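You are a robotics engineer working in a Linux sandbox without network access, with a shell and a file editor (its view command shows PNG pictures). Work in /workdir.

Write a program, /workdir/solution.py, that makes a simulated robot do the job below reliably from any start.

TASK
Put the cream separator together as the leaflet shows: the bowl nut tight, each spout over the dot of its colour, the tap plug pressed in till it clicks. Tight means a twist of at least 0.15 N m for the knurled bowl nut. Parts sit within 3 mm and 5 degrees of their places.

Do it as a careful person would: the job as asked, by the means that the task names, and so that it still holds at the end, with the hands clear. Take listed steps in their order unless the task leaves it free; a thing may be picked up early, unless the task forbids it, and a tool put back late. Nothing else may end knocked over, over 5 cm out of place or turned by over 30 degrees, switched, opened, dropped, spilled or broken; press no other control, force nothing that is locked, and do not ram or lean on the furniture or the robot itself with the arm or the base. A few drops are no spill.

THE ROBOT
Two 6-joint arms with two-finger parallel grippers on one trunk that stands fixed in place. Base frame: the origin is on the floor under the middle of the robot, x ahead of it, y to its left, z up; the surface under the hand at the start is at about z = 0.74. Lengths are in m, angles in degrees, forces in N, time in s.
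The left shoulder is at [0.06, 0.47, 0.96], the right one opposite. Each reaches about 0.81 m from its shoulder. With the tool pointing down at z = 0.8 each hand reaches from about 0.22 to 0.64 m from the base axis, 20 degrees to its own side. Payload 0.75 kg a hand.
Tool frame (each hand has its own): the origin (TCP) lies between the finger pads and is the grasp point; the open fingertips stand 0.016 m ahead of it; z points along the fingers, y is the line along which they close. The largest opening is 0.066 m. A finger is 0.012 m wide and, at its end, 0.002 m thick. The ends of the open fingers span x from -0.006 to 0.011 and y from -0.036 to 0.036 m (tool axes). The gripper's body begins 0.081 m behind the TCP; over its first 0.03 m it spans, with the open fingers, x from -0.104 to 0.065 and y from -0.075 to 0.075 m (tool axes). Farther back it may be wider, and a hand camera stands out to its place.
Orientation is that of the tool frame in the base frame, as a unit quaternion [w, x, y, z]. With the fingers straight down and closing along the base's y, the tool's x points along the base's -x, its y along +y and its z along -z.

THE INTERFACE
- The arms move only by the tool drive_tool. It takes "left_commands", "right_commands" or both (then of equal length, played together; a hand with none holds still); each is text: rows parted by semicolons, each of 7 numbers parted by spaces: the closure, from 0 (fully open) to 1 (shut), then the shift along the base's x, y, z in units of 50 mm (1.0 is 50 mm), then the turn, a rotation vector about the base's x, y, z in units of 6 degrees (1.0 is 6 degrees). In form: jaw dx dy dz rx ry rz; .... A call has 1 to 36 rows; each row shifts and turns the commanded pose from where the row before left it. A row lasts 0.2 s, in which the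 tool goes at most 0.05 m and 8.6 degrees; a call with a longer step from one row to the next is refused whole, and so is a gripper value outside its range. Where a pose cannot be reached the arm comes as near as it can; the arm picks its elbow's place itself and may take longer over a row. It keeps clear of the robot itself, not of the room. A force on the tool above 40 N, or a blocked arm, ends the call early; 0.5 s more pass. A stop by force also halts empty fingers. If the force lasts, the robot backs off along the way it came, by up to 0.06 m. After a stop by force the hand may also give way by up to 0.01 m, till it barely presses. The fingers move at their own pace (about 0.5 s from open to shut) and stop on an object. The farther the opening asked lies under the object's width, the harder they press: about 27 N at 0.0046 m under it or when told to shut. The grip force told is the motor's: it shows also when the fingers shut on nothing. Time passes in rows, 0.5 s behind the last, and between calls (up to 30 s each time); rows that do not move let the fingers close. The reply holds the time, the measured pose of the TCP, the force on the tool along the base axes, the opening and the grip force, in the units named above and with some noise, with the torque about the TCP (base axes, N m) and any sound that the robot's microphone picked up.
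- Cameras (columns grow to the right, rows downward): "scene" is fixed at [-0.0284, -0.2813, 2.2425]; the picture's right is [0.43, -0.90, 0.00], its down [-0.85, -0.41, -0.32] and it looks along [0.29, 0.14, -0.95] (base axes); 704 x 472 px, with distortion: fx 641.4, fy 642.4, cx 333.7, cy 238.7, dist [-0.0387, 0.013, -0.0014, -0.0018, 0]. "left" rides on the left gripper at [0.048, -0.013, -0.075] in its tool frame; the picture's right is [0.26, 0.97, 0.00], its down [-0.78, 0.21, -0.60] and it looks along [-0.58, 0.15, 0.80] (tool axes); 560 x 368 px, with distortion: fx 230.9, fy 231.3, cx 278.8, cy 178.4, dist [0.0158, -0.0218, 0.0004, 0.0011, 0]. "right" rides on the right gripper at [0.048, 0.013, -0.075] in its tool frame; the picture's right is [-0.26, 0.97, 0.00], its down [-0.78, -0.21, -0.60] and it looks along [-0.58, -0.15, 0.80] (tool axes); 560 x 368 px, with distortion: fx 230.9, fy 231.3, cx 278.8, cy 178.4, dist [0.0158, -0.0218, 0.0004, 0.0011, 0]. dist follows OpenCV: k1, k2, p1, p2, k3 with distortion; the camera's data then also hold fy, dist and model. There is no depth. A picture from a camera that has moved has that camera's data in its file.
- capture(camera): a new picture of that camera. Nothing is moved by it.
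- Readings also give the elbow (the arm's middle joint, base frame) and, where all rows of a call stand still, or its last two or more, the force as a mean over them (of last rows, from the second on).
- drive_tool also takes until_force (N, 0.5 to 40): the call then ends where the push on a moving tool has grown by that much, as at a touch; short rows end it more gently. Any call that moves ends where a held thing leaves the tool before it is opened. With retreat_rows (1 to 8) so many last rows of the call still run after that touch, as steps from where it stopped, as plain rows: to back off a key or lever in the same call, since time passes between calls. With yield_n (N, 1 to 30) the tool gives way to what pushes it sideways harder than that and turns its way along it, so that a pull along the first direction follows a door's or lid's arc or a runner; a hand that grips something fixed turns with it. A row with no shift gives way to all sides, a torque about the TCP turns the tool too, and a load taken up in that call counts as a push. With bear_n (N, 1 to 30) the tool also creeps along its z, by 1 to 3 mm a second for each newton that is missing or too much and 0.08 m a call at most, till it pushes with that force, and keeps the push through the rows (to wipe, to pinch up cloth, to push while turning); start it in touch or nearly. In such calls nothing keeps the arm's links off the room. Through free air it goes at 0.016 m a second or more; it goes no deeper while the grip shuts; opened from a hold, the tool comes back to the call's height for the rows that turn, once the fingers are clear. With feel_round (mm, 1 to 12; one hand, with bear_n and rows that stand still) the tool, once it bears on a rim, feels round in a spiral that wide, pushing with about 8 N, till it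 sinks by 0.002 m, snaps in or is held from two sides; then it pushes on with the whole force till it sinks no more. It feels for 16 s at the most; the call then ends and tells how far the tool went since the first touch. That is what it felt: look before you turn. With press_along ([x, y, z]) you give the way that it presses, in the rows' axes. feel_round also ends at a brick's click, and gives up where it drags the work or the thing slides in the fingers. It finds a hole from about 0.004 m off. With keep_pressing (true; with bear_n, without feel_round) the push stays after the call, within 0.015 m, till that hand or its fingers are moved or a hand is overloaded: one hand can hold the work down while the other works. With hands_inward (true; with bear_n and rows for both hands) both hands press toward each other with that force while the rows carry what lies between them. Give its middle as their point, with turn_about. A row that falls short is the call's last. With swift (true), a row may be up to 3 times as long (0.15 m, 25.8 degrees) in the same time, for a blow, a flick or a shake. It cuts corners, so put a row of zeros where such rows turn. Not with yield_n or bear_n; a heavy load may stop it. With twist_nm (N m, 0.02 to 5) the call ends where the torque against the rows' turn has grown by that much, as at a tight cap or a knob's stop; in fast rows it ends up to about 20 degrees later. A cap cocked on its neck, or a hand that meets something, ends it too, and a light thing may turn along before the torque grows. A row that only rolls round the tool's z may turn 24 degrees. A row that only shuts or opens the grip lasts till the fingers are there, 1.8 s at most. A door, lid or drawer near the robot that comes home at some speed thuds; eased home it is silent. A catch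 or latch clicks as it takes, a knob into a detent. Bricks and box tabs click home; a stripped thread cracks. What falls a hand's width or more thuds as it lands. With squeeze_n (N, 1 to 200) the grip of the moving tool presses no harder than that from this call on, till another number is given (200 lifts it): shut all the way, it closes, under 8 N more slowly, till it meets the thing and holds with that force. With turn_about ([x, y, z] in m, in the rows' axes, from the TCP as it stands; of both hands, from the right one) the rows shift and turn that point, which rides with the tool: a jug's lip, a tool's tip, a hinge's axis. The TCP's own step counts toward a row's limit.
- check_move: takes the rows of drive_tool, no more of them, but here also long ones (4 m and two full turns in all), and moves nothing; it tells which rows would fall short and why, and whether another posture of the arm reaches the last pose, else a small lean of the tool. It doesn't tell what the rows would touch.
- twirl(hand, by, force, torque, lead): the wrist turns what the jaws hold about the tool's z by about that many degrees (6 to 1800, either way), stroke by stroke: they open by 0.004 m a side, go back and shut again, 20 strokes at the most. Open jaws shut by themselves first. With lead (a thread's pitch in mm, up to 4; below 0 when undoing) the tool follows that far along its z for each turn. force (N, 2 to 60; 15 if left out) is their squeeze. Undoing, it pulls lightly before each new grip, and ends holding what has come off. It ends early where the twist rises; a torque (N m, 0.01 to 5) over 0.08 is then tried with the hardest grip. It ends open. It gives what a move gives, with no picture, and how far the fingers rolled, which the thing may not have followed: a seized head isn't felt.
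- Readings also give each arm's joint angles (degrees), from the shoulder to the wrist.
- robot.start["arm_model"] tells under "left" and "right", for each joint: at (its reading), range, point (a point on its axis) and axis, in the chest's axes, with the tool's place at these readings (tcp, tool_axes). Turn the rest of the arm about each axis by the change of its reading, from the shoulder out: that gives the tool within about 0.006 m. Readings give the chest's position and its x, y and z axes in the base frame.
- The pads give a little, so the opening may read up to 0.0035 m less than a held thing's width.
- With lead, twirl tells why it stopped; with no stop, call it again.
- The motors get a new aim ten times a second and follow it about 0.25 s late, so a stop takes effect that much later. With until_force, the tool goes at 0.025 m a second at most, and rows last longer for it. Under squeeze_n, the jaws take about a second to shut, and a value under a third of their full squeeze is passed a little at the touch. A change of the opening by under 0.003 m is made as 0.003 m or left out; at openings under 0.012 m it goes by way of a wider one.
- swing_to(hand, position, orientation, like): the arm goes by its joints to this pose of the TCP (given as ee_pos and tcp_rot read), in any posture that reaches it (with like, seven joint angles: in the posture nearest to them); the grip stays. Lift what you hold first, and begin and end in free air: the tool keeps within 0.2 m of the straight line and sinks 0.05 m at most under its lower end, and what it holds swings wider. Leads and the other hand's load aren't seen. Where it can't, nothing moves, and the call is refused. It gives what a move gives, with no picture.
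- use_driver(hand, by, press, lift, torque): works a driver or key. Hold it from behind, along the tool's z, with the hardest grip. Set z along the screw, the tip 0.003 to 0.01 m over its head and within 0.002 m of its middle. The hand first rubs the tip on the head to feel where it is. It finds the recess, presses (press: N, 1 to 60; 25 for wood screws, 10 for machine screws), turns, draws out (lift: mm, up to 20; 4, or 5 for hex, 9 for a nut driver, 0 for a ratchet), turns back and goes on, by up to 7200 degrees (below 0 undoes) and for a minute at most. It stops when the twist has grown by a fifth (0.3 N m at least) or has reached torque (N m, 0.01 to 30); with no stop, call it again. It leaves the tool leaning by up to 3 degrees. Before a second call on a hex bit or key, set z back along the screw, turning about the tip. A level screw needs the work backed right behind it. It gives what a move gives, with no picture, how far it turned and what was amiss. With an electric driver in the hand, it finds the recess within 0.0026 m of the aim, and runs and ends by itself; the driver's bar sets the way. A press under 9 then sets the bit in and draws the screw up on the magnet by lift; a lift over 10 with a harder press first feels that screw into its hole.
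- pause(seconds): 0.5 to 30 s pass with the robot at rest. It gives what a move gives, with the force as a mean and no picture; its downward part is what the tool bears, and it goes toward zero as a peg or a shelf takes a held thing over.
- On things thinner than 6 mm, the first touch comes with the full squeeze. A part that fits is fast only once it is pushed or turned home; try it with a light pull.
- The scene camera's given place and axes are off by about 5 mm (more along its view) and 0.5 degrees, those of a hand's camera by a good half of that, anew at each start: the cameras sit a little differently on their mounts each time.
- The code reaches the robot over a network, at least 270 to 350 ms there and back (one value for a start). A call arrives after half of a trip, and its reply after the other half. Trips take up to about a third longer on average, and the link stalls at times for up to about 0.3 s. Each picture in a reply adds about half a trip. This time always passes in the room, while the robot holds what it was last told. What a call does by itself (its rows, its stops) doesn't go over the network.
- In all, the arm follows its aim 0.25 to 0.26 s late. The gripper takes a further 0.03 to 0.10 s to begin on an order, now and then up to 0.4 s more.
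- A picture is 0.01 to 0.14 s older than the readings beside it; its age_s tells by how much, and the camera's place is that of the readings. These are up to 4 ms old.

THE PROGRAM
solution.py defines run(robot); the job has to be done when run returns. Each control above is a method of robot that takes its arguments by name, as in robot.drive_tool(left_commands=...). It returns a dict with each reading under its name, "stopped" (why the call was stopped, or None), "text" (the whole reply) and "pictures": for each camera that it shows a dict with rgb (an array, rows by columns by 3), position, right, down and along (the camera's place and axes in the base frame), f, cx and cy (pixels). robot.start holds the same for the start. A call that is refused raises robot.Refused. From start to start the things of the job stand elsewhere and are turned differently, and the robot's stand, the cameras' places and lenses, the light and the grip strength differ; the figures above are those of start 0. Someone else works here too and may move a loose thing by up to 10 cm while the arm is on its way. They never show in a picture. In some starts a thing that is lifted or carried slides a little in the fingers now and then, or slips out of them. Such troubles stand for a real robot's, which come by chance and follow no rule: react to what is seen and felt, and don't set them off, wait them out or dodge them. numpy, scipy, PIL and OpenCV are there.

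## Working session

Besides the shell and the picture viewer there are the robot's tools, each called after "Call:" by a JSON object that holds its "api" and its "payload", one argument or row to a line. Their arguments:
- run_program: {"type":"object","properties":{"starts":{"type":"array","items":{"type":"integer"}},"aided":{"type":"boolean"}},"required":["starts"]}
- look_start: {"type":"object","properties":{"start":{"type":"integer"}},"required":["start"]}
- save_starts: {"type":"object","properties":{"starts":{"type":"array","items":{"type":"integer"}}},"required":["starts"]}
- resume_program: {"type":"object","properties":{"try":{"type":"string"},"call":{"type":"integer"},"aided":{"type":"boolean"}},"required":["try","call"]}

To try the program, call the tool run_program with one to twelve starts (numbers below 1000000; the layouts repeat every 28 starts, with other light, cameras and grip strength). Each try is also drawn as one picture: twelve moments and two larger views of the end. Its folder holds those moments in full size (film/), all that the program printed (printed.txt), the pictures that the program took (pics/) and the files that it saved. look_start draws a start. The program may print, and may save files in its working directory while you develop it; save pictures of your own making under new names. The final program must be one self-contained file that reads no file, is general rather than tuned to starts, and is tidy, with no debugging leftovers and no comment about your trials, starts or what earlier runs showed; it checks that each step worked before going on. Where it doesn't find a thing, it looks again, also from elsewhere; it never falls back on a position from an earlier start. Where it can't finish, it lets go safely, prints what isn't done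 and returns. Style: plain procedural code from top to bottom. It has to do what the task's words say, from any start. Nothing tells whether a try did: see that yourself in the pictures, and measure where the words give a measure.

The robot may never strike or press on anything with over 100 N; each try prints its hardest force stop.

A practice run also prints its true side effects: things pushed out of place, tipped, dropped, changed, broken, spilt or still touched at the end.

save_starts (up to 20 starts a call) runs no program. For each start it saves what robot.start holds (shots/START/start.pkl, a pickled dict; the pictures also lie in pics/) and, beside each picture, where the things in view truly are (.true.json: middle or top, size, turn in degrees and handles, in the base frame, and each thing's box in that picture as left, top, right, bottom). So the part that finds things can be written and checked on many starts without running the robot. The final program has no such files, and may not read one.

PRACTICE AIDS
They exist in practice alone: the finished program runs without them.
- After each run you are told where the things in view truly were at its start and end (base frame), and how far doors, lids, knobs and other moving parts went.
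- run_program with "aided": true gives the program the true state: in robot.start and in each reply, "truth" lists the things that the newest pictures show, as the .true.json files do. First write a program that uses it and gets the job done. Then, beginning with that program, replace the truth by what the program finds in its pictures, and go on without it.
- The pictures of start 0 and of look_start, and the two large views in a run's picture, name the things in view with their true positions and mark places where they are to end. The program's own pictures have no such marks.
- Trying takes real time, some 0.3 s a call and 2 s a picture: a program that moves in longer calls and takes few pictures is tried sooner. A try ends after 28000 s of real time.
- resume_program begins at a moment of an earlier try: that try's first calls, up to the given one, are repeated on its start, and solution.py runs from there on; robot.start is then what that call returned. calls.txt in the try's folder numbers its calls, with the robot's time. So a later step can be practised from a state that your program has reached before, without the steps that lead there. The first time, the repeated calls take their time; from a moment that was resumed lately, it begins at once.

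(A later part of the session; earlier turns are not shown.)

```bash
cd /workdir; cat src/a_geometry.py src/b_arm.py src/c_shapes.py
```

```text
"""Puts the cream separator together with two soft arms, guided by their hand cameras."""
import cv2
import numpy as np

MM, DEG = 0.001, np.pi / 180
TABLE = 0.74
UP = np.array([0.0, 0.0, 1.0])
STATE = {}
ARMS = {}
THINGS = {}

# ---------------------------------------------------------------- geometry

UPPER_ARM, FOREARM, WRIST, ELBOW_BEND = 0.3059, 0.300, 0.1997, 11.2 * DEG
SIDE = {'left': 1.0, 'right': -1.0}
JOINT_LOW = np.array([-170, -95, 24, -165, 12, -168]) * DEG
JOINT_HIGH = np.array([170, 66, 165, 165, 120, 168]) * DEG


def turn(vector):
    return cv2.Rodrigues(np.asarray(vector, float))[0]


def turn_vector(R):
    skew = np.array([R[2, 1] - R[1, 2], R[0, 2] - R[2, 0], R[1, 0] - R[0, 1]]) / 2
    size = np.linalg.norm(skew)
    return skew * np.arctan2(size, (np.trace(R) - 1) / 2) / max(size, 1e-12)


def about_y(angle):
    c, s = np.cos(angle), np.sin(angle)
    return np.array([[c, 0, s], [0, 1, 0], [-s, 0, c]])


def about_z(angle):
    c, s = np.cos(angle), np.sin(angle)
    return np.array([[c, -s, 0], [s, c, 0], [0, 0, 1]])


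def frame(position=(0, 0, 0), R=None):
    T = np.eye(4)
    T[:3, 3] = position
    if R is not None:
        T[:3, :3] = R
    return T


def invert(T):
    return frame(-T[:3, :3].T @ T[:3, 3], T[:3, :3].T)


def carry(T, points):
    return np.asarray(points) @ T[:3, :3].T + T[:3, 3]


def shifted(T, shift):
    return frame(T[:3, 3] + shift, T[:3, :3])


def nudged(T, step):
    """T shifted by step[:3] and turned about its own origin by step[3:]."""
    return frame(T[:3, 3] + step[:3], turn(step[3:]) @ T[:3, :3])


def difference(A, B):
    """The step that nudges B into A."""
    return np.r_[A[:3, 3] - B[:3, 3], turn_vector(A[:3, :3] @ B[:3, :3].T)]


def cross_matrix(v):
    return np.array([[0, -v[2], v[1]], [v[2], 0, -v[0]], [-v[1], v[0], 0]])


def wrap(angle):
    return (angle + np.pi) % (2 * np.pi) - np.pi


def leaning(azimuth, tilt):
    """Tool axes with the fingers down and leaning toward the azimuth, the camera under them."""
    return about_z(azimuth) @ about_y(np.pi - tilt)


def shoulder(hand):
    return np.array([0.06, 0.47 * SIDE[hand], 0.96])


def linkage(hand, q):
    """The tool's pose at these joint angles, with each joint's axis and a point on it."""
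    waist = about_z(q[0])
    fore = waist @ about_y(q[1] + q[2])
    rolled = fore @ about_z(q[3])
    R = rolled @ about_y(q[4]) @ about_z(q[5])
    root = shoulder(hand)
    elbow = root + UPPER_ARM * (waist @ about_y(q[1] + ELBOW_BEND))[:, 2]
    wrist = elbow + FOREARM * fore[:, 2]
    axes = np.array([UP, waist[:, 1], waist[:, 1], fore[:, 2], rolled[:, 1], R[:, 2]])
    return frame(wrist + WRIST * R[:, 2], R), axes, np.array([root, root, elbow, wrist, wrist, wrist])


def forward(hand, q):
    return linkage(hand, q)[0]


def jacobian(hand, q, point):
    _, axes, pivots = linkage(hand, q)
    return np.hstack([np.cross(axes, point - pivots), axes]).T


def inverse(hand, T):
    """Joint angles for a tool pose, or None where it is out of reach."""
    wrist = T[:3, 3] - WRIST * T[:3, 2] - shoulder(hand)
    cosine = (wrist @ wrist - UPPER_ARM ** 2 - FOREARM ** 2) / (2 * UPPER_ARM * FOREARM)
    if abs(cosine) > 1:
        return None
    waist, bend = np.arctan2(wrist[1], wrist[0]), np.arccos(cosine)
    lean = np.arctan2(np.hypot(*wrist[:2]), wrist[2]) - np.arctan2(FOREARM * np.sin(bend), UPPER_ARM + FOREARM * cosine)
    M = (about_z(waist) @ about_y(lean + bend)).T @ T[:3, :3]
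    return np.array([waist, lean - ELBOW_BEND, bend + ELBOW_BEND, np.arctan2(M[1, 2], M[0, 2]),
                     np.arccos(np.clip(M[2, 2], -1, 1)), np.arctan2(M[2, 1], -M[2, 0])])


def gravity_levers(hand, q):
    """How hard the arm's weight turns each joint, about 1 at full stretch."""
    T, axes, pivots = linkage(hand, q)
    centres = np.array([pivots[2], pivots[3], carry(T, [-0.02, 0, -0.12])])
    weights = np.array([[0, 0, 0], [0.5, 0.5, 0.9], [0, 0.8, 1.6], [0, 0, 12], [0, 0, 12], [0, 0, 12]])
    arms = weights @ centres - weights.sum(1)[:, None] * pivots
    return (np.cross(arms, -UP) * axes).sum(1)


# ---------------------------------------------------------------- moving the arms

OPENING = 0.066
STICK = np.array([0.03, 0.10, 0.05, 0.08, 0.08, 0.15]) * DEG
STIFFNESS = np.array([100, 400, 430, 12, 57, 11.5])


def demand(condition, trouble):
    if not condition:
        raise RuntimeError(trouble)


def take_readings(reply):
    for hand, arm in ARMS.items():
        q = np.delete(reply[hand + '_joint angles'], 2) * DEG
        q[[0, 3, 5]] *= -SIDE[hand]
        tcp = forward(hand, q)[:3, 3]
        J = jacobian(hand, q, tcp)[:3]
        arm['q'] = q + J.T @ np.linalg.solve(J @ J.T + 0.03 * np.eye(3), reply[hand + '_ee_pos'] - tcp)
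        arm['width'] = reply[hand + '_gripper_width']
        arm['squeeze'] = reply[hand + '_grip_force']
    STATE['reply'] = reply
    record('reply', {k: v for k, v in reply.items() if k not in ('pictures', 'truth', 'arm_model')}, {h: (a['q'], a.get('aim'), a.get('way')) for h, a in ARMS.items()})  #dbg
    return reply


def lead(hand, q, way):
    """How far each motor's aim lies from its joint while that moves this way, by sag and friction."""
    load = gravity_levers(hand, q)
    friction = np.array([0.14, 0.40 + 0.95 * abs(load[1]), 0.42, 0.14, 0.22, 0.14])
    return (way * friction - load * [0, 1.6, 0.45, 0.3, 0.35, 0]) * DEG


def send(hand, aims, **options):
    """Plays motor aims, one row each; a step too long for a row is split."""
    arm, rows = ARMS[hand], []
    last = forward(hand, arm['aim'])
    for aim in aims:
        pose = forward(hand, aim)
        step = difference(pose, last)
        count = int(max(np.linalg.norm(step[:3]) / 0.049, np.linalg.norm(step[3:]) / (8.5 * DEG))) + 1
        row = np.r_[arm['jaw'], step[:3] / 0.05 / count, step[3:] / (6 * DEG) / count]
        rows += [' '.join('%.5f' % value for value in row)] * count
        last, arm['aim'] = pose, aim
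    for first in range(0, len(rows), 36):
        reply = take_readings(STATE['robot'].drive_tool(**{hand + '_commands': '; '.join(rows[first:first + 36])}, **options))
        if reply['stopped']:
            break
    return reply


def follow(hand, path, rest=1, free=True, **options):
    """Leads the joints along a path. A move in free air also shows where the aim has drifted to."""
    arm = ARMS[hand]
    held, aim, way, aims = arm['q'], arm['aim'], arm['way'], []
    moved, trust = np.zeros(6, bool), min(0.3 + np.abs(path[-1] - held).max() / (40 * DEG), 0.7)
    for q in path:
        moving = np.abs(q - held) > STICK
        new_way = np.where(moving, np.sign(q - held), way)
        ahead = lead(hand, q, new_way)
        if not aims and new_way[1] != way[1]:
            aims.append(np.where(moving, held + ahead, aim))
        held, aim, way = np.where(moving, q, held), np.where(moving, q + ahead, aim), new_way
        moved |= moving
        aims.append(aim)
    arm['way'] = way
    reply = send(hand, aims + [aim] * rest, **options)
    if reply['stopped']:
        arm['way'] = np.zeros(6)
        arm['aim'] = arm['q'] + lead(hand, arm['q'], arm['way'])
    elif free:
        arm['aim'] = arm['aim'] + trust * moved * (arm['q'] - held)
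    return reply


# ---------------------------------------------------------------- the parts

def body(outline, place=None, edges=True):
    """A solid of revolution: (radius, height) corners in mm, up the outside and down the inside."""
    return {'outline': np.reshape(outline, (-1, 2)) * MM, 'place': frame() if place is None else place, 'edges': edges}


DOTS = {'blue spout': np.array([-43.3, 62.4, 7.2]) * MM, 'yellow spout': np.array([-43.3, -62.4, 7.2]) * MM}
SHAPES = {
    'stand': [body([50, 7, 35.2, 22, 35.2, 56, 52, 67.4, 52, 96.4, 45.7, 96.4, 45.7, 76, 12.1, 76, 12.1, 88.2, 4.9, 88.2, 4.9, 109, 0, 112]),
              body([9.3, 0, 0, 0], frame(DOTS['blue spout'])), body([9.3, 0, 0, 0], frame(DOTS['yellow spout'])),
              body([36, 0, 36, 140, 0, 140], frame([0.1, 0, 0]), edges=False)],
    'base': [body([35.2, 0, 35.2, 4.7, 27.8, 4.7, 27.8, 8.9, 13, 8.9, 13, 30.4, 7.8, 30.4, 7.8, 72.4, 4.8, 75.4, 4.8, 87, 0, 87])],
    'ring': [body([29.7, 0, 35, 0, 35, 5, 29.7, 5, 29.7, 0])],
    'disc': [body([29.6, 0, 29.6, 2, 12.8, 24.3, 8.5, 24.3])],
    'top disc': [body([29.6, 0, 29.6, 2, 11.6, 24.3, 11.6, 34.3, 8.1, 34.3])],
    'hood': [body([35.3, 0, 35.3, 27.5, 16.2, 54.3, 16.2, 66, 7.8, 66])],
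    'nut': [body([14.6, 0, 14.6, 13, 4.4, 13])],
    'blue spout': [body([52.1, 8.7, 52.1, 58, 45.3, 58, 45.3, 40, 42, 40, 42, 47, 38.5, 47, 38.5, 38]),
                   body([6, 54, 6, 116], frame([0, 0, 44 * MM], about_y(96 * DEG)))],
    'yellow spout': [body([52.1, 8.5, 52.1, 42, 45.4, 42, 45.4, 14, 25, 14, 25, 21, 21.5, 21, 21.5, 0]),
                     body([6, 54, 6, 116], frame([0, 0, 27 * MM], about_y(96 * DEG)))],
    'chamber': [body([52.1, 8.2, 52.1, 46, 46.3, 46, 46.3, 10.6, 30.2, 10.6, 30.2, 14.2, 27.7, 14.2, 27.7, 10.6, 3.2, 10.6])],
    'float': [body([25, 0, 25, 10.9, 6.9, 10.9, 6.9, 26, 0, 26])],
    'tank': [body([44, 0, 80, 50, 80, 80, 76.2, 80, 76.2, 50, 47.8, 11.1, 9.9, 11.1, 9.9, 25.6, 4.5, 25.6])],
    'holder': [body([24, 0, 24, 4.6, 12, 4.6, 12, 20, 4.4, 20])],
    'plug': [body([0, 0, 4.2, 0, 4.2, 14, 7.7, 14, 7.7, 18.3, 5.2, 18.3, 5.2, 65.5, 11.3, 65.5, 11.3, 82, 0, 82])],
}

# The outline of a finger as its camera sees it, and two hulls round it: x, distance from the pad, z.
FINGER_EDGE = np.array([[-19.16, 5.12, -35.02], [-1.15, 0.15, 15.09], [8.54, 0.63, 16.58], [16.7, 19.3, -24.86]]) * MM
FINGER_HULLS = [np.array([[-1.2, 0.1, 15.1], [8.5, 0.6, 16.6], [-30, 8.1, -65], [20.8, 28.6, -45.6], [-30, 33, -65]]) * MM,
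                np.array([[16, 23, -36], [23, 32, -39], [35, 5, -59], [32, 18, -78], [-19, 31, -70], [-30, 8.1, -65]]) * MM]
```

```bash
cd /workdir; cat src/d_belief.py src/e_vision.py
```

```text
# ---------------------------------------------------------------- what is known, as one Kalman filter

# An arm's errors: joint offsets, their wander with posture, sag, the camera's mount, the shoulder's place.
OFFSET, WANDER, SAG, MOUNT, ROOT = slice(0, 6), slice(6, 12), slice(12, 16), slice(16, 22), slice(22, 25)
ARM_SPREAD = np.r_[np.array([0.8, 0.8, 0.8, 2.5, 3, 3]) * DEG, np.array([0.08, 0.08, 0.1, 0.15, 0.15, 0.15]) * DEG,
                   np.full(4, 0.4 * DEG), np.full(3, 3 * MM), np.full(3, 0.2 * DEG), np.full(3, 1 * MM)]


def new_slot(spread):
    old = STATE['P']
    STATE['P'] = np.pad(old, (0, len(spread)))
    STATE['P'][len(old):, len(old):] = np.diag(np.square(spread))
    return np.arange(len(old), len(old) + len(spread))


def spread_of(sideways, upward, tilt, yaw=0.0):
    return np.array([sideways * MM, sideways * MM, upward * MM, tilt * DEG, tilt * DEG, yaw * DEG])


def believe(name, T, spread, parent=None, kind=None):
    """Sets a thing's pose afresh, in the room or relative to a hand or to another thing."""
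    if name not in THINGS:
        THINGS[name] = {'kind': kind or name, 'slot': new_slot(spread)}
    slot = THINGS[name]['slot']
    THINGS[name].update(T=T, parent=parent, lost=False)
    STATE['P'][slot] = 0
    STATE['P'][:, slot] = 0
    STATE['P'][np.ix_(slot, slot)] = np.diag(np.square(spread)) if np.ndim(spread) == 1 else spread


def joint_errors(hand, q):
    errors = ARMS[hand]['errors']
    return errors[OFFSET] + errors[WANDER] + np.r_[0, errors[SAG], 0] * gravity_levers(hand, q)


def tool_pose(hand, q=None):
    """Where the tool truly is at these readings."""
    q = ARMS[hand]['q'] if q is None else q
    return shifted(forward(hand, q + joint_errors(hand, q)), ARMS[hand]['errors'][ROOT])


def readings_for(hand, T):
    """The joint readings at which the tool truly has this pose, or None."""
    true = inverse(hand, shifted(T, -ARMS[hand]['errors'][ROOT]))
    return None if true is None else true - joint_errors(hand, true - ARMS[hand]['errors'][OFFSET])


def camera_mount(hand):
    return nudged(ARMS[hand]['mount'], ARMS[hand]['errors'][MOUNT])


def camera_pose(view):
    return tool_pose(view['hand'], view['q']) @ camera_mount(view['hand'])


def pose_of(name, view=None):
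    """The pose of a thing or a hand in the room, now or when the picture was taken."""
    if name is None:
        return frame()
    if name in ARMS:
        return tool_pose(name, view['q'] if view and view['hand'] == name else None)
    return pose_of(THINGS[name]['parent'], view) @ THINGS[name]['T']


def step_twists(R, centre):
    """Twists about the room's origin for shifts along the axes R and turns about them through a centre."""
    return np.block([[R, cross_matrix(centre) @ R], [np.zeros((3, 3)), R]])


def twists(name, view):
    """How each number in the filter moves a thing or a hand."""
    out = np.zeros((6, len(STATE['P'])))
    if name in ARMS:
        q, slot = view['q'] if view['hand'] == name else ARMS[name]['q'], ARMS[name]['slot']
        _, axes, pivots = linkage(name, q + joint_errors(name, q))
        joints = np.hstack([np.cross(pivots, axes), axes]).T
        out[:, slot[OFFSET]] = out[:, slot[WANDER]] = joints
        out[:, slot[SAG]] = (joints * gravity_levers(name, q))[:, 1:5]
        out[:3, slot[ROOT]] = np.eye(3)
    elif name is not None:
        parent = THINGS[name]['parent']
        out = twists(parent, view)
        out[:, THINGS[name]['slot']] = step_twists(pose_of(parent, view)[:3, :3], pose_of(name, view)[:3, 3])
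    return out


def predict(view, name):
    """The pose of a thing or a hand in the camera's frame, and how the filter's numbers nudge it."""
    hand, camera, T = view['hand'], camera_pose(view), pose_of(name, view)
    relative = twists(name, view) - twists(hand, view)
    relative[:, ARMS[hand]['slot'][MOUNT]] -= step_twists(tool_pose(hand, view['q'])[:3, :3], camera[:3, 3])
    return invert(camera) @ T, np.linalg.solve(step_twists(camera[:3, :3], T[:3, 3]), relative)


def correct(step):
    for arm in ARMS.values():
        arm['errors'] = arm['errors'] + step[arm['slot']]
    for thing in THINGS.values():
        thing['T'] = nudged(thing['T'], step[thing['slot']])


def absorb(view, name, fit):
    """Updates the filter with a pose fitted in a picture."""
    P, H, total = STATE['P'], fit['information'], np.zeros(len(STATE['P']))
    for _ in range(3):
        T, A = predict(view, name)
        gain = P @ A.T @ np.linalg.inv(np.eye(6) + H @ A @ P @ A.T)
        step = gain @ (fit['pull'] + H @ (difference(fit['T'], T) + A @ total)) - total
        correct(step)
        total += step
        if np.abs(step).max() < 0.003:
            break
    P = P - gain @ H @ A @ P
    STATE['P'] = (P + P.T) / 2


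def let_wander(hand, q):
    """The part of an arm's error that goes with its posture is forgotten as the arm moves."""
    arm = ARMS[hand]
    kept = np.exp(-np.linalg.norm(q - arm['seen_at']) / (50 * DEG) - 0.03)
    slot = arm['slot'][WANDER]
    arm['errors'][WANDER] *= kept
    STATE['P'][slot] *= kept
    STATE['P'][:, slot] *= kept
    STATE['P'][slot, slot] += (1 - kept ** 2) * ARM_SPREAD[WANDER] ** 2
    arm['seen_at'] = q


# ---------------------------------------------------------------- seeing

BINS = 8


def given_camera(picture):
    u, _, v = np.linalg.svd(np.array([picture['right'], picture['down'], picture['along']], float).T)
    return frame(picture['position'], u @ v)


def project(view, points):
    """Pixels of points that are given in the camera's frame."""
    xy = points[..., :2] / np.maximum(points[..., 2:], 0.003)
    x, y = xy[..., 0], xy[..., 1]
    k1, k2, p1, p2 = view['dist'][:4]
    r2 = np.minimum(x * x + y * y, 2.5)
    radial = 1 + k1 * r2 + k2 * r2 * r2
    bent = np.stack([x * radial + 2 * p1 * x * y + p2 * (r2 + 2 * x * x), y * radial + p1 * (r2 + 2 * y * y) + 2 * p2 * x * y], -1)
    return bent * view['focal'] + view['centre']


def edge_pixels(view, T, points, tangents):
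    at = project(view, carry(T, points))
    along = project(view, carry(T, points + 1e-4 * tangents)) - at
    along /= np.linalg.norm(along, axis=1, keepdims=True) + 1e-12
    return at, np.c_[-along[:, 1], along[:, 0]]


def pixel_values(image, at):
    """Values at whole pixels, zero outside the picture."""
    columns, rows = np.rint(at).astype(int).T
    inside = (columns >= 0) & (rows >= 0) & (columns < image.shape[1]) & (rows < image.shape[0])
    return (image[rows * inside, columns * inside].T * inside).T


def clear_of_fingers(view):
    clear = np.zeros(view['size'], np.uint8)
    clear[5:-5, 5:-5] = 1
    tool = invert(camera_mount(view['hand']))
    for side in (1, -1):
        for hull in FINGER_HULLS:
            corners = project(view, carry(tool, (hull + [0, view['width'] / 2, 0]) * [1, side, 1]))
            cv2.fillConvexPoly(clear, cv2.convexHull(np.rint(corners).astype(np.int32)), 0)
    return cv2.erode(clear, np.ones((7, 7)))


def make_view(hand, picture):
    image = cv2.GaussianBlur(16 * np.sqrt(picture['rgb'].astype(np.float32) + 8), (0, 0), 0.7)
    view = dict(ARMS[hand]['lens'], rgb=picture['rgb'], image=image, width=ARMS[hand]['width'])
    q = inverse(hand, given_camera(picture) @ invert(ARMS[hand]['mount']))
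    view['q'] = ARMS[hand]['q'] if q is None else q
    let_wander(hand, view['q'])
    view['clear'] = clear_of_fingers(view)
    return view


def photograph(hand):
    reply = STATE['robot'].capture(camera=hand)
    picture = reply['pictures'][hand]
    record_picture(hand, picture, reply.get('truth'))  #dbg
    return make_view(hand, picture)


def edge_maps(view):
    """For each direction of an edge's normal, how much more edge lies at a pixel than round about."""
    if 'maps' not in view:
        gx, gy = (cv2.Sobel(view['image'], cv2.CV_32F, *order, scale=1 / 8) for order in ((1, 0), (0, 1)))
        cosine, sine = (gx * gx - gy * gy).mean(2), 2 * (gx * gy).mean(2)
        size = np.hypot(cosine, sine) + 1e-6
        strength = size / (size + 9) * view['clear']
        view['maps'] = []
        for angle in np.arange(BINS, dtype=np.float32) * 2 * np.pi / BINS:
            response = strength * np.maximum((cosine * np.cos(angle) + sine * np.sin(angle)) / size, 0) ** 2
            view['maps'].append(cv2.GaussianBlur(response, (0, 0), 0.8) - 0.8 * cv2.GaussianBlur(response, (0, 0), 4))
    return view['maps']


def hidden(points, eye, outline):
    """Which points have a solid of revolution between them and the eye, all in that solid's frame."""
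    rays = eye - points
    length = np.linalg.norm(rays, axis=1, keepdims=True)
    (x, y, z), (u, v, w) = points.T[..., None], (rays / length).T[..., None]
    (r0, z0), (r1, z1) = outline[:-1].T, outline[1:].T
    flat = np.abs(z1 - z0) < 1e-6
    slope = (r1 - r0) / np.where(flat, 1, z1 - z0)
    radius = r0 + slope * (z - z0)
    a, b, c = u * u + v * v - (slope * w) ** 2, x * u + y * v - radius * slope * w, x * x + y * y - radius ** 2
    with np.errstate(all='ignore'):
        t = (z0 - z) / w
        reach = np.hypot(x + t * u, y + t * v)
        hit = flat & (t > 1e-4) & (t < length) & ((reach - r0) * (reach - r1) <= 0)
        root = np.sqrt(b * b - a * c)
        for t in ((-b - root) / a, (-b + root) / a):
            part = (z + t * w - z0) / (z1 - z0)
            hit |= ~flat & (t > 1e-4) & (t < length) & (part >= 0) & (part <= 1)
    return hit.any(1)


def body_edges(outline, eye, spacing):
    """Points on a solid's corner circles and flanks, their tangents and the way out of the solid."""
    sides = np.diff(outline, axis=0)
    outward = sides[:, ::-1] * [1, -1] / np.linalg.norm(sides, axis=1, keepdims=True)
    corner_way = np.r_[outward[:1], outward] + np.r_[outward, outward[-1:]]
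    rows = []
    for corner, way in zip(outline, corner_way):
        count = max(10, int(2 * np.pi * corner[0] / spacing)) if corner[0] > 0 else 0
        rows.append(np.c_[np.arange(count) * 2 * np.pi / max(count, 1), np.tile(np.r_[corner, way, 1, 0, 0], (count, 1))])
    for corner, side, way in zip(outline, sides, outward):
        if abs(side[1]) > 3 * MM:
            cosine = (corner[0] + side[0] / side[1] * (eye[2] - corner[1])) / np.hypot(eye[0], eye[1])
            count = max(1, int(np.hypot(*side) / spacing)) if abs(cosine) < 0.97 else 0
            for sign in (1, -1):
                angle = np.arctan2(eye[1], eye[0]) + sign * np.arccos(np.clip(cosine, -1, 1))
                along = corner + side * ((np.arange(count) + 0.5) / max(count, 1))[:, None]
                rows.append(np.c_[np.full(count, angle), along, np.tile(np.r_[way, 0, side / np.hypot(*side)], (count, 1))])
    angle, r, z, out_r, out_z, round_, along_r, along_z = np.concatenate(rows).T
    c, s = np.cos(angle), np.sin(angle)
    return np.c_[r * c, r * s, z], np.c_[along_r * c - round_ * s, along_r * s + round_ * c, along_z], np.c_[out_r * c, out_r * s, out_z]


def blocked(kind, T, points):
    """Which points, in the camera's frame, lie behind a thing of this kind at the pose T."""
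    out = np.zeros(len(points), bool)
    for solid in SHAPES[kind]:
        back = invert(T @ solid['place'])
        out |= hidden(carry(back, points), back[:3, 3], solid['outline'])
    return out


def visible_edges(view, kind, T, pitch=4.0, solids=None):
    """Edge points and tangents, in its own frame, that a thing at the pose T turns to the camera."""
    found = []
    for solid in SHAPES[kind][:solids]:
        if solid['edges']:
            eye = invert(T @ solid['place'])[:3, 3]
            spacing = pitch * np.linalg.norm(eye - solid['outline'][:, 1].mean() * UP) / view['focal'][0]
            points, tangents, outward = body_edges(solid['outline'], eye, spacing)
            R = solid['place'][:3, :3]
            found.append(np.c_[carry(solid['place'], points), tangents @ R.T, outward @ R.T])
    points, tangents, outward = np.hsplit(np.concatenate(found), 3)
    seen = ~blocked(kind, T, carry(T, points + 0.2 * MM * outward))
    return points[seen], tangents[seen]


def uncovered(view, name, points):
    """Which points, in the camera's frame, are in the picture and hidden by no finger and no other thing."""
    free = (pixel_values(view['clear'], project(view, points)) > 0) & (points[:, 2] > 0.02)
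    room = invert(camera_pose(view))
    for other, thing in THINGS.items():
        if other != name and not thing['lost'] and free.any():
            T = room @ pose_of(other, view)
            rays = points[free]
            nearest = rays * np.clip(rays @ T[:3, 3] / (rays * rays).sum(1), 0, 1)[:, None]
            if np.linalg.norm(nearest - T[:3, 3], axis=1).min() < REACH[thing['kind']]:
                free[free] = ~blocked(thing['kind'], T, rays * (1 - 1.5 * MM / np.linalg.norm(rays, axis=1, keepdims=True)))
    return free


REACH = {kind: max(np.linalg.norm(solid['place'][:3, 3]) + np.hypot(*solid['outline'].T).max() for solid in solids)
         for kind, solids in SHAPES.items()}


def sum_over_shifts(images, at, reach):
    """For each shift of the points by up to reach pixels, the sum of each one's image at its place."""
    total = np.zeros((2 * reach + 1, 2 * reach + 1), np.float32)
    for image, (column, row) in zip(images, np.rint(at).astype(int) - reach):
        patch = image[max(row, 0):max(row + 2 * reach + 1, 0), max(column, 0):max(column + 2 * reach + 1, 0)]
        total[max(-row, 0):max(-row, 0) + patch.shape[0], max(-column, 0):max(-column, 0) + patch.shape[1]] += patch
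    return total


def match_scores(view, at, normals, reach):
    maps = edge_maps(view)
    bins = np.rint(np.arctan2(normals[:, 1], normals[:, 0]) / np.pi * BINS).astype(int) % BINS
    seen = sum_over_shifts([view['clear']] * len(at), at, reach)
    return sum_over_shifts([maps[k] for k in bins], at, reach) / np.maximum(seen, 0.7 * len(at))


def nearest_edges(view, at, normals, reach):
    """How far along each normal the likeliest edge lies, and its strength (zero where there is none)."""
    steps = np.arange(-reach - 1, reach + 1.01, 0.5)
    lanes = []
    for aside in (-1.2, 0, 1.2):
        grid = ((at + aside * normals[:, ::-1] * [1, -1])[:, None] + steps[:, None] * normals[:, None]).astype(np.float32)
        lanes.append(cv2.remap(view['image'], grid[..., 0], grid[..., 1], cv2.INTER_CUBIC, borderMode=cv2.BORDER_REPLICATE))
    section = sum(lanes) / 3
    slope = np.linalg.norm(section[:, 2:] - section[:, :-2], axis=2) / np.sqrt(3)
    inner = slope[:, 1:-1]
    merit = (inner >= slope[:, :-2]) * (inner > slope[:, 2:]) * (inner > 2) * np.sqrt(inner) * np.exp(-(steps[2:-2] / reach) ** 2)
    rows, best = np.arange(len(at)), merit.argmax(1)
    before, peak, after = slope[rows, best], slope[rows, best + 1], slope[rows, best + 2]
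    offset = steps[best + 2] + 0.25 * (before - after) / np.minimum(before - 2 * peak + after, -1e-6)
    return offset, peak * (merit.max(1) > 0)


def pixel_rates(view, T, points, normals):
    """How a nudge of the pose T moves each point along its normal in the picture."""
    P = carry(T, points)
    scaled = normals * view['focal'] / P[:, 2:]
    rate = np.c_[scaled, -(scaled * P[:, :2]).sum(1) / P[:, 2]]
    return np.c_[rate, np.cross(P - T[:3, 3], rate)]


def pull_to_edges(view, fit, points, targets, normals, weights, tolerance):
    """Moves the fitted pose so that the points meet their targets, as far as its prior lets it."""
    weights = weights * 25 / (25 + weights.sum()) / 0.3 ** 2
    for _ in range(3):
        misses = ((targets - project(view, carry(fit['T'], points))) * normals).sum(1)
        J = pixel_rates(view, fit['T'], points, normals)
        weighted = J.T * weights / (1 + (misses / tolerance) ** 2)
        H, away = weighted @ J, difference(fit['T'], fit['prior'])
        balance = np.linalg.solve(np.eye(6) + H @ fit['C'], weighted @ misses + H @ away)
        fit.update(T=nudged(fit['T'], fit['C'] @ balance - away), information=H, pull=balance, surprise=balance @ fit['C'] @ balance)


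def coarse_match(view, fit, points, tangents, limit):
    """Slides and scales the edges over the picture as far as the pose is in doubt."""
    at, normals = edge_pixels(view, fit['T'], points, tangents)
    middle, centre = at.mean(0), points.mean(0)
    radial = (at - middle) / np.maximum(np.linalg.norm(at - middle, axis=1, keepdims=True), 1e-6)
    slide = pixel_rates(view, fit['T'], np.array([centre, centre]), np.eye(2))
    slide = slide @ fit['C'] @ slide.T + np.eye(2)
    size = np.linalg.norm(at - middle, axis=1).mean()
    grow = pixel_rates(view, fit['T'], points, radial).mean(0) - pixel_rates(view, fit['T'], centre[None], radial.mean(0)[None])[0]
    steps = min(int(2.5 * np.sqrt(grow @ fit['C'] @ grow) / 1.5), 4)
    reach = int(min(3.5 * np.sqrt(slide.diagonal().max()), limit))
    shifts = np.stack(np.meshgrid(*[np.arange(-reach, reach + 1)] * 2), -1)
    unlikely = 0.004 * ((shifts @ np.linalg.inv(slide)) * shifts).sum(2)
    best = None
    for step in range(-steps, steps + 1):
        scaled = middle + (at - middle) * (1 + 1.5 * step / size)
        scores = match_scores(view, scaled, normals, reach) - unlikely
        if best is None or scores.max() > best[0]:
            best = scores.max(), scaled + shifts.reshape(-1, 2)[scores.argmax()]
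    pull_to_edges(view, fit, np.r_[points, points], np.r_[best[1], best[1]], np.repeat(np.eye(2), len(at), 0), np.full(2 * len(at), 0.01), 1e3)


def fit_pose(view, name, edges=None, limit=60):
    """Fits a thing to the picture near where it is believed to be; None if too little of it shows."""
    T, A = predict(view, name)
    fit = {'T': T, 'prior': T, 'C': A @ STATE['P'] @ A.T}
    for reach in (None, 3, 2, 1.5):
        if edges is not None:
            points, tangents = edges
        elif reach in (None, 3):
            points, tangents = visible_edges(view, THINGS[name]['kind'], fit['T'])
            free = uncovered(view, name, carry(fit['T'], points))
            points, tangents, fit['shown'] = points[free], tangents[free], free.mean() if len(free) else 0
        if len(points) < 12:
            return None
        if reach is None:
            coarse_match(view, fit, points, tangents, limit)
            continue
        at, normals = edge_pixels(view, fit['T'], points, tangents)
        offsets, strength = nearest_edges(view, at, normals, reach)
        pull_to_edges(view, fit, points, at + offsets[:, None] * normals, normals, np.minimum(strength / 8, 1), 0.15 * reach + 0.2)
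    at, normals = edge_pixels(view, fit['T'], points, tangents)
    offsets, strength = nearest_edges(view, at, normals, 1.5)
    fit['quality'] = np.mean(np.minimum(strength / 5, 1) * np.exp(-(offsets / 0.9) ** 2))
    fit['count'] = len(points)
    fit['drawn'] = at, np.minimum(strength / 5, 1) * np.exp(-(offsets / 0.9) ** 2)  #dbg
    return fit


def finger_edges(width):
    points, tangents = [], []
    for side in (1, -1):
        corners = (FINGER_EDGE + [0, width / 2, 0]) * [1, side, 1]
        for a, b, parts in zip(corners, corners[1:], (np.linspace(0.2, 0.95, 24), np.linspace(0.25, 0.75, 8), np.linspace(0.05, 0.8, 24))):
            points += [a + part * (b - a) for part in parts]
            tangents += [(b - a) / np.linalg.norm(b - a)] * len(parts)
    return np.array(points), np.array(tangents)


def calibrate_mount(view):
    """Finds how the camera sits on the hand from the outline of the open fingers."""
    view['clear'] = np.ones_like(view['clear'])
    fit = fit_pose(view, view['hand'], finger_edges(view['width']))
    view.pop('maps', None)
    if fit['quality'] > 0.7:
        absorb(view, view['hand'], dict(fit, information=4 * fit['information']))
    view['clear'] = clear_of_fingers(view)
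    record('mount', view['hand'], fit['quality'])  #dbg
    return fit['quality'] > 0.7


def start_up(robot):
    STATE.update(robot=robot, P=np.zeros((0, 0)), rack=[])
    THINGS.clear()
    for hand in SIDE:
        ARMS[hand] = {'jaw': 0.0, 'way': np.zeros(6), 'errors': np.zeros(len(ARM_SPREAD)), 'slot': new_slot(ARM_SPREAD)}
    take_readings(robot.start)
    for hand, arm in ARMS.items():
        arm['aim'] = arm['q'] + lead(hand, arm['q'], arm['way'])
        arm['seen_at'] = arm['q']
        picture = robot.start['pictures'][hand]
        arm['mount'] = invert(forward(hand, arm['q'])) @ given_camera(picture)
        arm['lens'] = {'hand': hand, 'size': picture['rgb'].shape[:2], 'dist': picture['dist'],
                       'focal': np.array([picture['f'], picture['fy']]), 'centre': np.array([picture['cx'], picture['cy']])}


def surface_points(kind, T):
    """Points on the side of a thing that faces the camera, in the camera's frame."""
    solid = SHAPES[kind][0]
    outline, eye = solid['outline'], invert(T)[:3, 3]
    angles = np.arange(12) * np.pi / 6
    points = []
    for corner, side in zip(outline, np.diff(outline, axis=0)):
        length = np.hypot(*side)
        count = max(1, round(length / (0.3 * outline[:, 0].max())))
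        for r, z in corner + side * ((np.arange(count) + 0.5) / count)[:, None]:
            outward = np.c_[np.cos(angles) * side[1], np.sin(angles) * side[1], np.full(12, -side[0])] / length
            ring = np.c_[r * np.cos(angles), r * np.sin(angles), np.full(12, z)] + 0.2 * MM * outward
            facing = ((eye - ring) * outward).sum(1) / np.linalg.norm(eye - ring, axis=1)
            points.append(ring[facing * length * r > 0.02 * outline[:, 0].max() ** 2])
    points = carry(T, np.concatenate(points))
    return points[~blocked(kind, T, points)]
```

```bash
cd /workdir; cat src/f_find.py src/g_room.py
```

```text
# ---------------------------------------------------------------- finding things

RACK_LEVEL = {'ring': 18 * MM, 'disc': 19 * MM, 'top disc': 19 * MM}
TINT = {'stand': 'red', 'ring': 'red', 'blue spout': 'blue', 'yellow spout': 'yellow', 'top disc': 'yellow', 'nut': 'yellow',
        'disc': 'metal', 'base': 'metal', 'hood': 'metal', 'chamber': 'metal', 'tank': 'metal', 'float': 'white',
        'plug': 'white', 'holder': 'wood'}
DISCS = ['disc %d' % number for number in range(1, 7)]


def table_grid(pitch, height=0.0):
    x, y = np.meshgrid(np.arange(0.17, 0.78, pitch), np.arange(-0.76, 0.76, pitch), indexing='ij')
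    return np.stack([x, y, np.full_like(x, TABLE + height)], -1)


def to_pixels(view, points):
    return project(view, carry(invert(camera_pose(view)), points))


def hues(rgb):
    rgb = rgb.astype(np.float32) + 8
    return np.stack([np.log(rgb[..., 1] / rgb[..., 0]), np.log(rgb[..., 2] / rgb[..., 0]), np.log(rgb.max(-1))], -1)


def learn_table_colour(views):
    """Colours are judged against the table's, which undoes each camera's cast and the light's."""
    for hand, arm in ARMS.items():
        samples = []
        for view in views:
            if view['hand'] == hand:
                at = to_pixels(view, table_grid(0.01)[6:-14, 15:-15].reshape(-1, 3))
                samples.append(pixel_values(view['rgb'], at[pixel_values(view['clear'], at) > 0]))
        arm['table colour'] = np.median(hues(np.concatenate(samples)), 0)


def tint_map(view, tint):
    if tint not in view:
        green, blue, bright = np.moveaxis(hues(cv2.GaussianBlur(view['rgb'], (0, 0), 0.7)) - ARMS[view['hand']]['table colour'], -1, 0)
        view[tint] = (view['clear'] * {
            'red': (green < -0.45) & (bright > -1.2),
            'blue': (green > 0.4) & (blue > 1.2),
            'yellow': (green > -0.3) & (blue < -0.25) & (bright > -0.5),
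            'metal': (green > 0.05) & (blue > 0.2) & (blue < 1.0) & (bright > -0.9),
            'white': (green > 0.12) & (blue > 0.35) & (blue < 1.1) & (bright > -0.15),
            'wood': (np.abs(green) < 0.25) & (blue > -0.35) & (blue < 0.35),
            'black': bright < -0.6}[tint]).astype(np.float32)
    return view[tint]


def tint_share(view, name, T):
    kind = THINGS[name]['kind']
    points = surface_points(kind, T)
    points = points[uncovered(view, name, points)]
    return pixel_values(tint_map(view, TINT[kind]), project(view, points)).mean() if len(points) else 0.0


def track(view, name, least=0.45):
    """Fits a thing in a picture and takes the fit into the filter if it is a good one."""
    fit = fit_pose(view, name)
    good = fit is not None and fit['shown'] > 0.25 and fit['quality'] > least and fit['surprise'] < 30
    record('fit', name, fit and {k: v for k, v in fit.items()}, good)  #dbg
    if good:
        absorb(view, name, fit)
    return fit if good else None


def track_neighbours(view, limit=0.35, skip=()):
    """Sharpens the arm's calibration on the things round about that are known well."""
    camera = camera_pose(view)[:3, 3]
    distances = {name: np.linalg.norm(pose_of(name, view)[:3, 3] - camera) for name, thing in THINGS.items()
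                 if not thing['lost'] and thing['parent'] is None and name not in skip}
    for name in sorted(distances, key=distances.get):
        if distances[name] < limit:
            track(view, name, 0.55)


def upright_candidates(view, kind, level):
    """Places on the table where a thing of this kind may stand, with their scores, best first."""
    room, tint = invert(camera_pose(view)), tint_map(view, TINT[kind])
    outline = SHAPES[kind][0]['outline']
    middle = outline[:, 1].max() / 2
    tiles = table_grid(0.05, level).reshape(-1, 3)
    near = cv2.blur(tint, (41, 41))
    inside = carry(room, tiles + middle * UP)
    tiles = tiles[(pixel_values(near, project(view, inside)) > 0.01) & (np.linalg.norm(inside, axis=1) < 0.5) & (inside[:, 2] > 0.05)]
    offsets = np.stack(np.meshgrid(*[np.arange(-25, 26, 1.0) * MM] * 2, [0]), -1).reshape(-1, 3)
    found = []
    for tile in tiles:
        T = room @ frame(tile)
        points, tangents = visible_edges(view, kind, T, max(3.0, outline[:, 0].max() / (7 * MM)), 1)
        at, normals = edge_pixels(view, T, points, tangents)
        skin = project(view, surface_points(kind, T))
        centres = project(view, carry(T, offsets + middle * UP))
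        shifts = np.rint(centres - centres[len(centres) // 2]).astype(int)
        reach = min(np.abs(shifts).max(), 50)
        share = sum_over_shifts([tint] * len(skin), skin, reach) / len(skin)
        if share.max() > 0.25:
            scores = cv2.dilate(match_scores(view, at, normals, reach), np.ones((2, 2))) * np.minimum(share / 0.4, 1)
            scores = pixel_values(scores, shifts + reach)
            found.append((scores.max(), frame(tile + offsets[scores.argmax()])))
    return sorted(found, key=lambda candidate: -candidate[0])


def lying_plug(centre, yaw):
    """The plug's pose as it lies on its collar and head, with the head toward the yaw."""
    R = about_z(yaw) @ about_y(86 * DEG)
    return frame(np.r_[centre[:2], TABLE + 9.5 * MM] - 41 * MM * R[:, 2], R)


def plug_candidates(view):
    """Places and turns at which a white stick with a black end lies on the table."""
    grid = table_grid(2 * MM, 9 * MM)
    inside = carry(invert(camera_pose(view)), grid)
    at = np.where(np.linalg.norm(inside, axis=-1, keepdims=True) < 0.5, project(view, inside), -9).astype(np.float32)
    white, black = (cv2.remap(tint_map(view, tint), at[..., 0], at[..., 1], cv2.INTER_LINEAR) for tint in ('white', 'black'))
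    x, y = np.mgrid[-24:25, -24:25] * 2.0
    found = []
    for yaw in np.arange(0, 360, 10) * DEG:
        along, across = x * np.cos(yaw) + y * np.sin(yaw), np.abs(y * np.cos(yaw) - x * np.sin(yaw))
        length = (along > -39) & (along < 20)
        shaft, beside, head = length & (across < 3), length & (across > 9) & (across < 14), (np.abs(along - 33) < 6) & (across < 8)
        scores = cv2.filter2D(white, -1, shaft / shaft.sum() - beside / beside.sum() - head / head.sum())
        scores *= 0.5 + 0.5 * cv2.filter2D(black, -1, head / head.sum())
        found.append((0.4 * scores.max(), lying_plug(grid.reshape(-1, 3)[scores.argmax()], yaw)))
    return sorted(found, key=lambda candidate: -candidate[0])


def pipe_yaw(views, name, T):
    """The way a spout's pipe points, from where its colour shows round the cup, and how surely."""
    yaws = np.arange(0, 360, 2) * DEG
    axis = carry(SHAPES[name][1]['place'], np.outer(np.arange(62, 114, 4) * MM, UP))
    points = np.concatenate([carry(T @ frame(R=about_z(yaw)), axis) for yaw in yaws])
    coloured, seen = np.zeros(len(yaws)), np.zeros(len(yaws))
    for view in views:
        room = invert(camera_pose(view))
        inside = carry(room, points)
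        cup = invert(room @ T)
        free = uncovered(view, name, inside) & ~hidden(carry(cup, inside), cup[:3, 3], SHAPES[name][0]['outline'] * [1.06, 1.06])
        coloured += (pixel_values(tint_map(view, TINT[name]), project(view, inside)) * free).reshape(len(yaws), -1).sum(1)
        seen += free.reshape(len(yaws), -1).sum(1)
    shares = coloured / (seen + 4)
    shares = sum(np.roll(shares, k) for k in (-1, 0, 1)) / 3
    return yaws[shares.argmax()], shares.max()


def footprint(name):
    """Where a thing's middle is, and how far round that nothing else can stand."""
    kind = THINGS[name]['kind']
    if kind == 'plug':
        return carry(pose_of(name), 41 * MM * UP), 8 * MM
    return pose_of(name)[:3, 3], SHAPES[kind][0]['outline'][:, 0].max()


def crowded(name):
    centre, radius = footprint(name)
    others = [footprint(other) for other, thing in THINGS.items() if other != name and not thing['lost'] and thing['parent'] is None]
    return any(np.linalg.norm((centre - middle)[:2]) < 0.8 * (radius + size) for middle, size in others)


def loose_spread(kind, sideways):
    if kind == 'plug':
        return spread_of(sideways, 0.7, 1.5, 8)
    return spread_of(sideways, 0.5 if kind in RACK_LEVEL else 0.2, 0.3, {'stand': 2, 'blue spout': 3, 'yellow spout': 3}.get(kind, 0))


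def find(views, name, level=None):
    """Searches the pictures for a thing that is not known yet or no longer where it was."""
    kind = 'disc' if name in DISCS else name
    level = RACK_LEVEL.get(kind, 0.0) if level is None else level
    candidates = []
    for view in views:
        if (kind, level) not in view:
            view[kind, level] = plug_candidates(view) if kind == 'plug' else upright_candidates(view, kind, level)
        candidates += [(score, T, view) for score, T in view[kind, level] if score > 0.07]
    tried = []
    for score, T, view in sorted(candidates, key=lambda candidate: -candidate[0]):
        believe(name, T, loose_spread(kind, 30), kind=kind)
        if crowded(name):
            continue
        if kind.endswith('spout'):
            T = T @ frame(R=about_z(pipe_yaw([view], name, T)[0]))
            believe(name, T, loose_spread(kind, 30), kind=kind)
        let_wander(view['hand'], view['q'])
        fit = fit_pose(view, name, limit=5)
        merit = 0 if fit is None else fit['quality'] * min(fit['shown'] / 0.7, 1) * min(tint_share(view, name, fit['T']) / 0.35, 1)
        tried.append((merit, T, view, fit))
        if len(tried) == 6:
            break
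    merit, T, view, fit = max(tried, key=lambda trial: trial[0], default=(0, frame(), None, None))
    record('find', name, [(round(t[0], 2), t[1][:2, 3].round(3)) for t in tried])  #dbg
    believe(name, T, loose_spread(kind, 30), kind=kind)
    if merit < 0.5:
        THINGS[name]['lost'] = True
        return False
    absorb(view, name, fit)
    for other in views:
        if other is not view and np.linalg.norm(camera_pose(other)[:3, 3] - T[:3, 3]) < 0.48:
            let_wander(other['hand'], other['q'])
            track(other, name, 0.5)
    return True


# ---------------------------------------------------------------- keeping clear

FIELD = 60

# Balls that fill a finger (x, distance from the pad, z, radius) and the rest of the hand (x, y, z, radius), in mm.
FINGER_BALLS = np.array([[1, 1, 14, 1.5], [7, 1.5, 15, 1.5], [-3, 3, 3, 3.5], [8, 4, 3, 4.5], [-9, 7, -12, 6.5], [9, 9, -12, 8.5],
                         [-15, 10, -27, 9], [13, 14, -27, 12], [-21, 15, -43, 14], [17, 18, -43, 16], [-10, 18, -60, 19], [10, 18, -60, 19]]) * MM
HAND_BALLS = np.array([[x, y, -79, 21] for x in (-10, 10) for y in range(-60, 61, 24)] + [[36, 0, -84, 16], [54, -13, -79, 16], [54, 13, -79, 16],
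                      [-78, 0, -114, 38], [-42, 0, -118, 26], [0, 0, -115, 38], [0, 0, -155, 38], [0, 0, -200, 45]]) * MM


def box(place, x, y, z):
    """A box by its ranges in mm along the axes of a place."""
    ranges = np.array([x, y, z]) * MM
    return invert(place @ frame(ranges.mean(1))), (ranges[:, 1] - ranges[:, 0]) / 2


def furniture():
    """The robot's deck, the stand's fittings, the rack's pegs, the leaflet and the walls."""
    deck = [box(frame(), (-300, 190), (-620, 620), (0, 835))]
    if 'stand' not in THINGS or THINGS['stand']['lost']:
        return deck
    stand = pose_of('stand')
    return deck + STATE['rack'] + [
        box(stand, (-72, 175), (-77, 77), (0, 7)),
        box(stand, (75, 165), (-25, 25), (0, 130)),
        box(stand, (90, 150), (-100, -25), (25, 115)),
        box(stand @ frame([0.21, 0, 0], about_y(12 * DEG)), (0, 100), (100, 580), (0, 330)),
        box(stand, (290, 430), (-560, -400), (0, 190)),
        box(stand, (440, 600), (-900, 900), (0, 900))]


def distance_field(outline):
    """Distances from a solid of revolution on a 1 mm grid of radius and height."""
    corners = np.rint(np.r_[[[-0.002, outline[0, 1]]], outline, [[-0.002, outline[-1, 1]]]] / MM + [0, FIELD]).astype(np.int32)
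    outside = np.ones(corners.max(0)[::-1] + FIELD, np.uint8)
    cv2.fillPoly(outside, [corners], 0)
    return (cv2.distanceTransform(outside, cv2.DIST_L2, 5) - cv2.distanceTransform(1 - outside, cv2.DIST_L2, 5)) * MM


FIELDS = {kind: [distance_field(solid['outline']) for solid in solids] for kind, solids in SHAPES.items()}


def gaps(poses, balls, skip=()):
    """For each pose of a set of balls, the least room between them and anything round about."""
    poses = np.asarray(poses)
    points = balls[:, :3] @ poses[:, :3, :3].transpose(0, 2, 1) + poses[:, None, :3, 3]
    low, high = points.min((0, 1)), points.max((0, 1))
    room = points[..., 2] - TABLE
    for back, half in furniture():
        beyond = np.abs(carry(back, points)) - half
        room = np.minimum(room, np.linalg.norm(np.maximum(beyond, 0), axis=-1) + np.minimum(beyond.max(-1), 0))
    for name, thing in THINGS.items():
        T = pose_of(name)
        far = np.linalg.norm(T[:3, 3] - np.clip(T[:3, 3], low, high)) > REACH[thing['kind']] + FIELD * MM
        if name in skip or thing['lost'] or thing['parent'] in ARMS or far:
            continue
        for solid, field in zip(SHAPES[thing['kind']], FIELDS[thing['kind']]):
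            x, y, z = np.moveaxis(carry(invert(T @ solid['place']), points) / MM, -1, 0)
            rows = np.clip(z + FIELD + 0.5, 0, field.shape[0] - 1).astype(int)
            columns = np.minimum(np.hypot(x, y) + 0.5, field.shape[1] - 1).astype(int)
            distance = field[rows, columns]
            room = np.minimum(room, np.where(distance < (FIELD - 3) * MM, distance, 1))
    return (room - balls[:, 3]).min(1)


def apart(poses, balls, other_poses, other_balls):
    """The least room between two sets of balls, for each pair of their poses."""
    mine = np.array([carry(T, balls[:, :3]) for T in poses])
    room = [np.linalg.norm(mine[:, :, None] - carry(T, other_balls[:, :3]), axis=-1) - balls[:, 3:] - other_balls[:, 3] for T in other_poses]
    return np.min(room, axis=(2, 3)).T


def other_hand(hand):
    return 'left' if hand == 'right' else 'right'


def hand_balls(width):
    fingers = FINGER_BALLS + [0, width / 2, 0, 0]
    return np.r_[fingers, fingers * [1, -1, 1, 1], HAND_BALLS]


def thing_balls(kind, T):
    angles = np.arange(12) * np.pi / 6
    rings = [carry(T @ solid['place'], np.c_[r * np.cos(angles), r * np.sin(angles), np.full(12, z)])
             for solid in SHAPES[kind] for r, z in np.r_[solid['outline'], solid['outline'][:1] * [1, 0]]]
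    return np.pad(np.concatenate(rings), ((0, 0), (0, 1)))


def held_by(hand):
    return next((name for name, thing in THINGS.items() if thing['parent'] == hand), None)


def moving_balls(hand):
    """The hand with what it holds."""
    name, balls = held_by(hand), hand_balls(max(ARMS[hand]['width'], OPENING * (1 - ARMS[hand]['jaw'])))
    return balls if name is None else np.r_[balls, thing_balls(THINGS[name]['kind'], THINGS[name]['T'])]


def note_rack():
    """The board, pegs and bars that the discs and the ring lie on stay obstacles when those are gone."""
    names = [name for name in DISCS + ['top disc', 'ring'] if not THINGS[name]['lost']]
    places = np.array([pose_of(name)[:3, 3] * [1, 1, 0] + TABLE * UP for name in names])
    steps = (places[:, None] - places)[..., :2].reshape(-1, 2) @ [1, 1j]
    yaw = np.angle((steps[np.abs(np.abs(steps) - 0.09) < 0.015] ** 4).sum()) / 4
    STATE['rack'] = []
    for name, place in zip(names, places):
        place = frame(place, about_z(yaw))
        uprights = [((-20, -14), (-38, 38), (0, 18)), ((14, 20), (-38, 38), (0, 18))] if name == 'ring' else [((-8, 8), (-8, 8), (0, 46))]
        STATE['rack'] += [box(place, *ranges) for ranges in uprights + [((-46, 46), (-46, 46), (0, 8))]]


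# ---------------------------------------------------------------- going places

def within_limits(q):
    return q is not None and (q > JOINT_LOW).all() and (q < JOINT_HIGH).all()


def eased(count):
    """Parts of a way for so many rows, with a soft start and a softer end."""
    speeds = np.minimum(np.minimum(np.arange(1, count + 1) / 2, np.arange(count, 0, -1) / 3), 1)
    return np.cumsum(speeds) / speeds.sum()


def line(hand, T, pace=0.012, start=None):
    """Joint readings along the straight way to a pose, as far as it can be reached."""
    start = tool_pose(hand) if start is None else start
    step = difference(T, start)
    length = max(np.linalg.norm(step[:3]), 0.2 * np.linalg.norm(step[3:]))
    path = []
    for part in eased(int(length / pace) + (3 if length > pace else 1)):
        q = readings_for(hand, nudged(start, part * step))
        if q is None or q[2] < JOINT_LOW[2] - 6 * DEG or np.abs(q - (path or [ARMS[hand]['q']])[-1]).max() > 40 * DEG:
            break
        path.append(q)
    return path


def glide(hand, T, pace=0.012, **options):
    path = line(hand, T, pace)
    demand(path, 'the arm cannot reach there')
    reply = follow(hand, path, **options)
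    demand(not reply['stopped'], reply['stopped'])


def settle(hand, T, point, sideways, upward):
    """Corrects the hand till a point of it is that near its place, and returns what is still amiss."""
    for attempt in range(7):
        amiss = carry(T, point) - carry(tool_pose(hand), point)
        level = abs(amiss[2]) < upward * (1 + attempt / 6)
        if attempt == 6 or level and np.linalg.norm(amiss[:2]) < sideways * (1 + attempt / 6):
            return amiss
        glide(hand, shifted(T, -amiss[2] * UP) if level else T)


def travel(hand, T):
    """Goes to a pose by the joints, in an arch as high as the things on the way call for."""
    start, end, balls, other = ARMS[hand]['q'], readings_for(hand, T), moving_balls(hand), other_hand(hand)
    demand(end is not None, 'the arm cannot reach there')
    t = np.linspace(0, 1, 41)[:, None]
    best = None
    for lift in np.array([0, 5, 10, 16, 24, 34, 46, 60]) * DEG:
        path = start + (end - start) * t * t * (3 - 2 * t) - 3 * t * (1 - t) * [0, lift, 0, 0, 0, 0]
        poses = np.array([tool_pose(hand, q) for q in path])
        gone = np.r_[0, np.cumsum(np.linalg.norm(np.diff(poses[:, :3, 3], axis=0), axis=1))]
        room = np.minimum(gaps(poses, balls), apart(poses, balls, [tool_pose(other)], moving_balls(other))[:, 0])
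        wanted = np.minimum(np.minimum(room[0] + 0.25 * gone, room[-1] + 0.25 * (gone[-1] - gone)) - 4 * MM, 25 * MM)
        if best is None or (wanted - room).max() < best[0] and path[:, 1].min() > JOINT_LOW[1]:
            best = (wanted - room).max(), path, gone, lift
        if best[0] <= 0:
            break
    short, path, gone, lift = best
    record('travel', hand, short, lift)  #dbg
    effort = np.r_[0, np.cumsum(np.maximum(np.diff(gone) / 0.03, np.abs(np.diff(path, axis=0)).max(1) / (5 * DEG)))] + 1e-6 * t[:, 0]
    parts = eased(int(effort[-1]) + 3) * effort[-1]
    reply = follow(hand, list(np.array([np.interp(parts, effort, joint) for joint in path.T]).T))
    demand(not reply['stopped'], reply['stopped'])


def set_jaw(hand, width, **options):
    arm = ARMS[hand]
    arm['jaw'] = float(np.clip(1 - width / OPENING, 0, 1))
    return send(hand, [arm['aim']] * 2, **options)


def relax(hand):
    """Takes the motors' aims back to where the joints are, so that the hand no longer presses."""
    arm = ARMS[hand]
    arm['way'] = np.zeros(6)
    return send(hand, [arm['q'] + lead(hand, arm['q'], arm['way'])] * 2)


def press(hand, point, force):
    """Pushes down on a point with so many newtons, and with none sideways."""
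    arm = ARMS[hand]
    q, torques = arm['q'], jacobian(hand, arm['q'], point)[:3].T @ (-force * UP)
    bent, way = q + torques / STIFFNESS, np.sign(torques) * (np.abs(torques) > 0.03 * force)
    arm['way'] = np.zeros(6)
    halfway = (arm['aim'] + bent + lead(hand, q, way)) / 2
    return send(hand, [halfway] + [bent + lead(hand, q, way)] * 3 + [bent + lead(hand, q, arm['way'])])


def park(hand):
    home = frame([0.36, 0.45 * SIDE[hand], 1.03], leaning(0, 10 * DEG))
    if np.linalg.norm(tool_pose(hand)[:3, 3] - home[:3, 3]) > 0.08:
        travel(hand, home)
```

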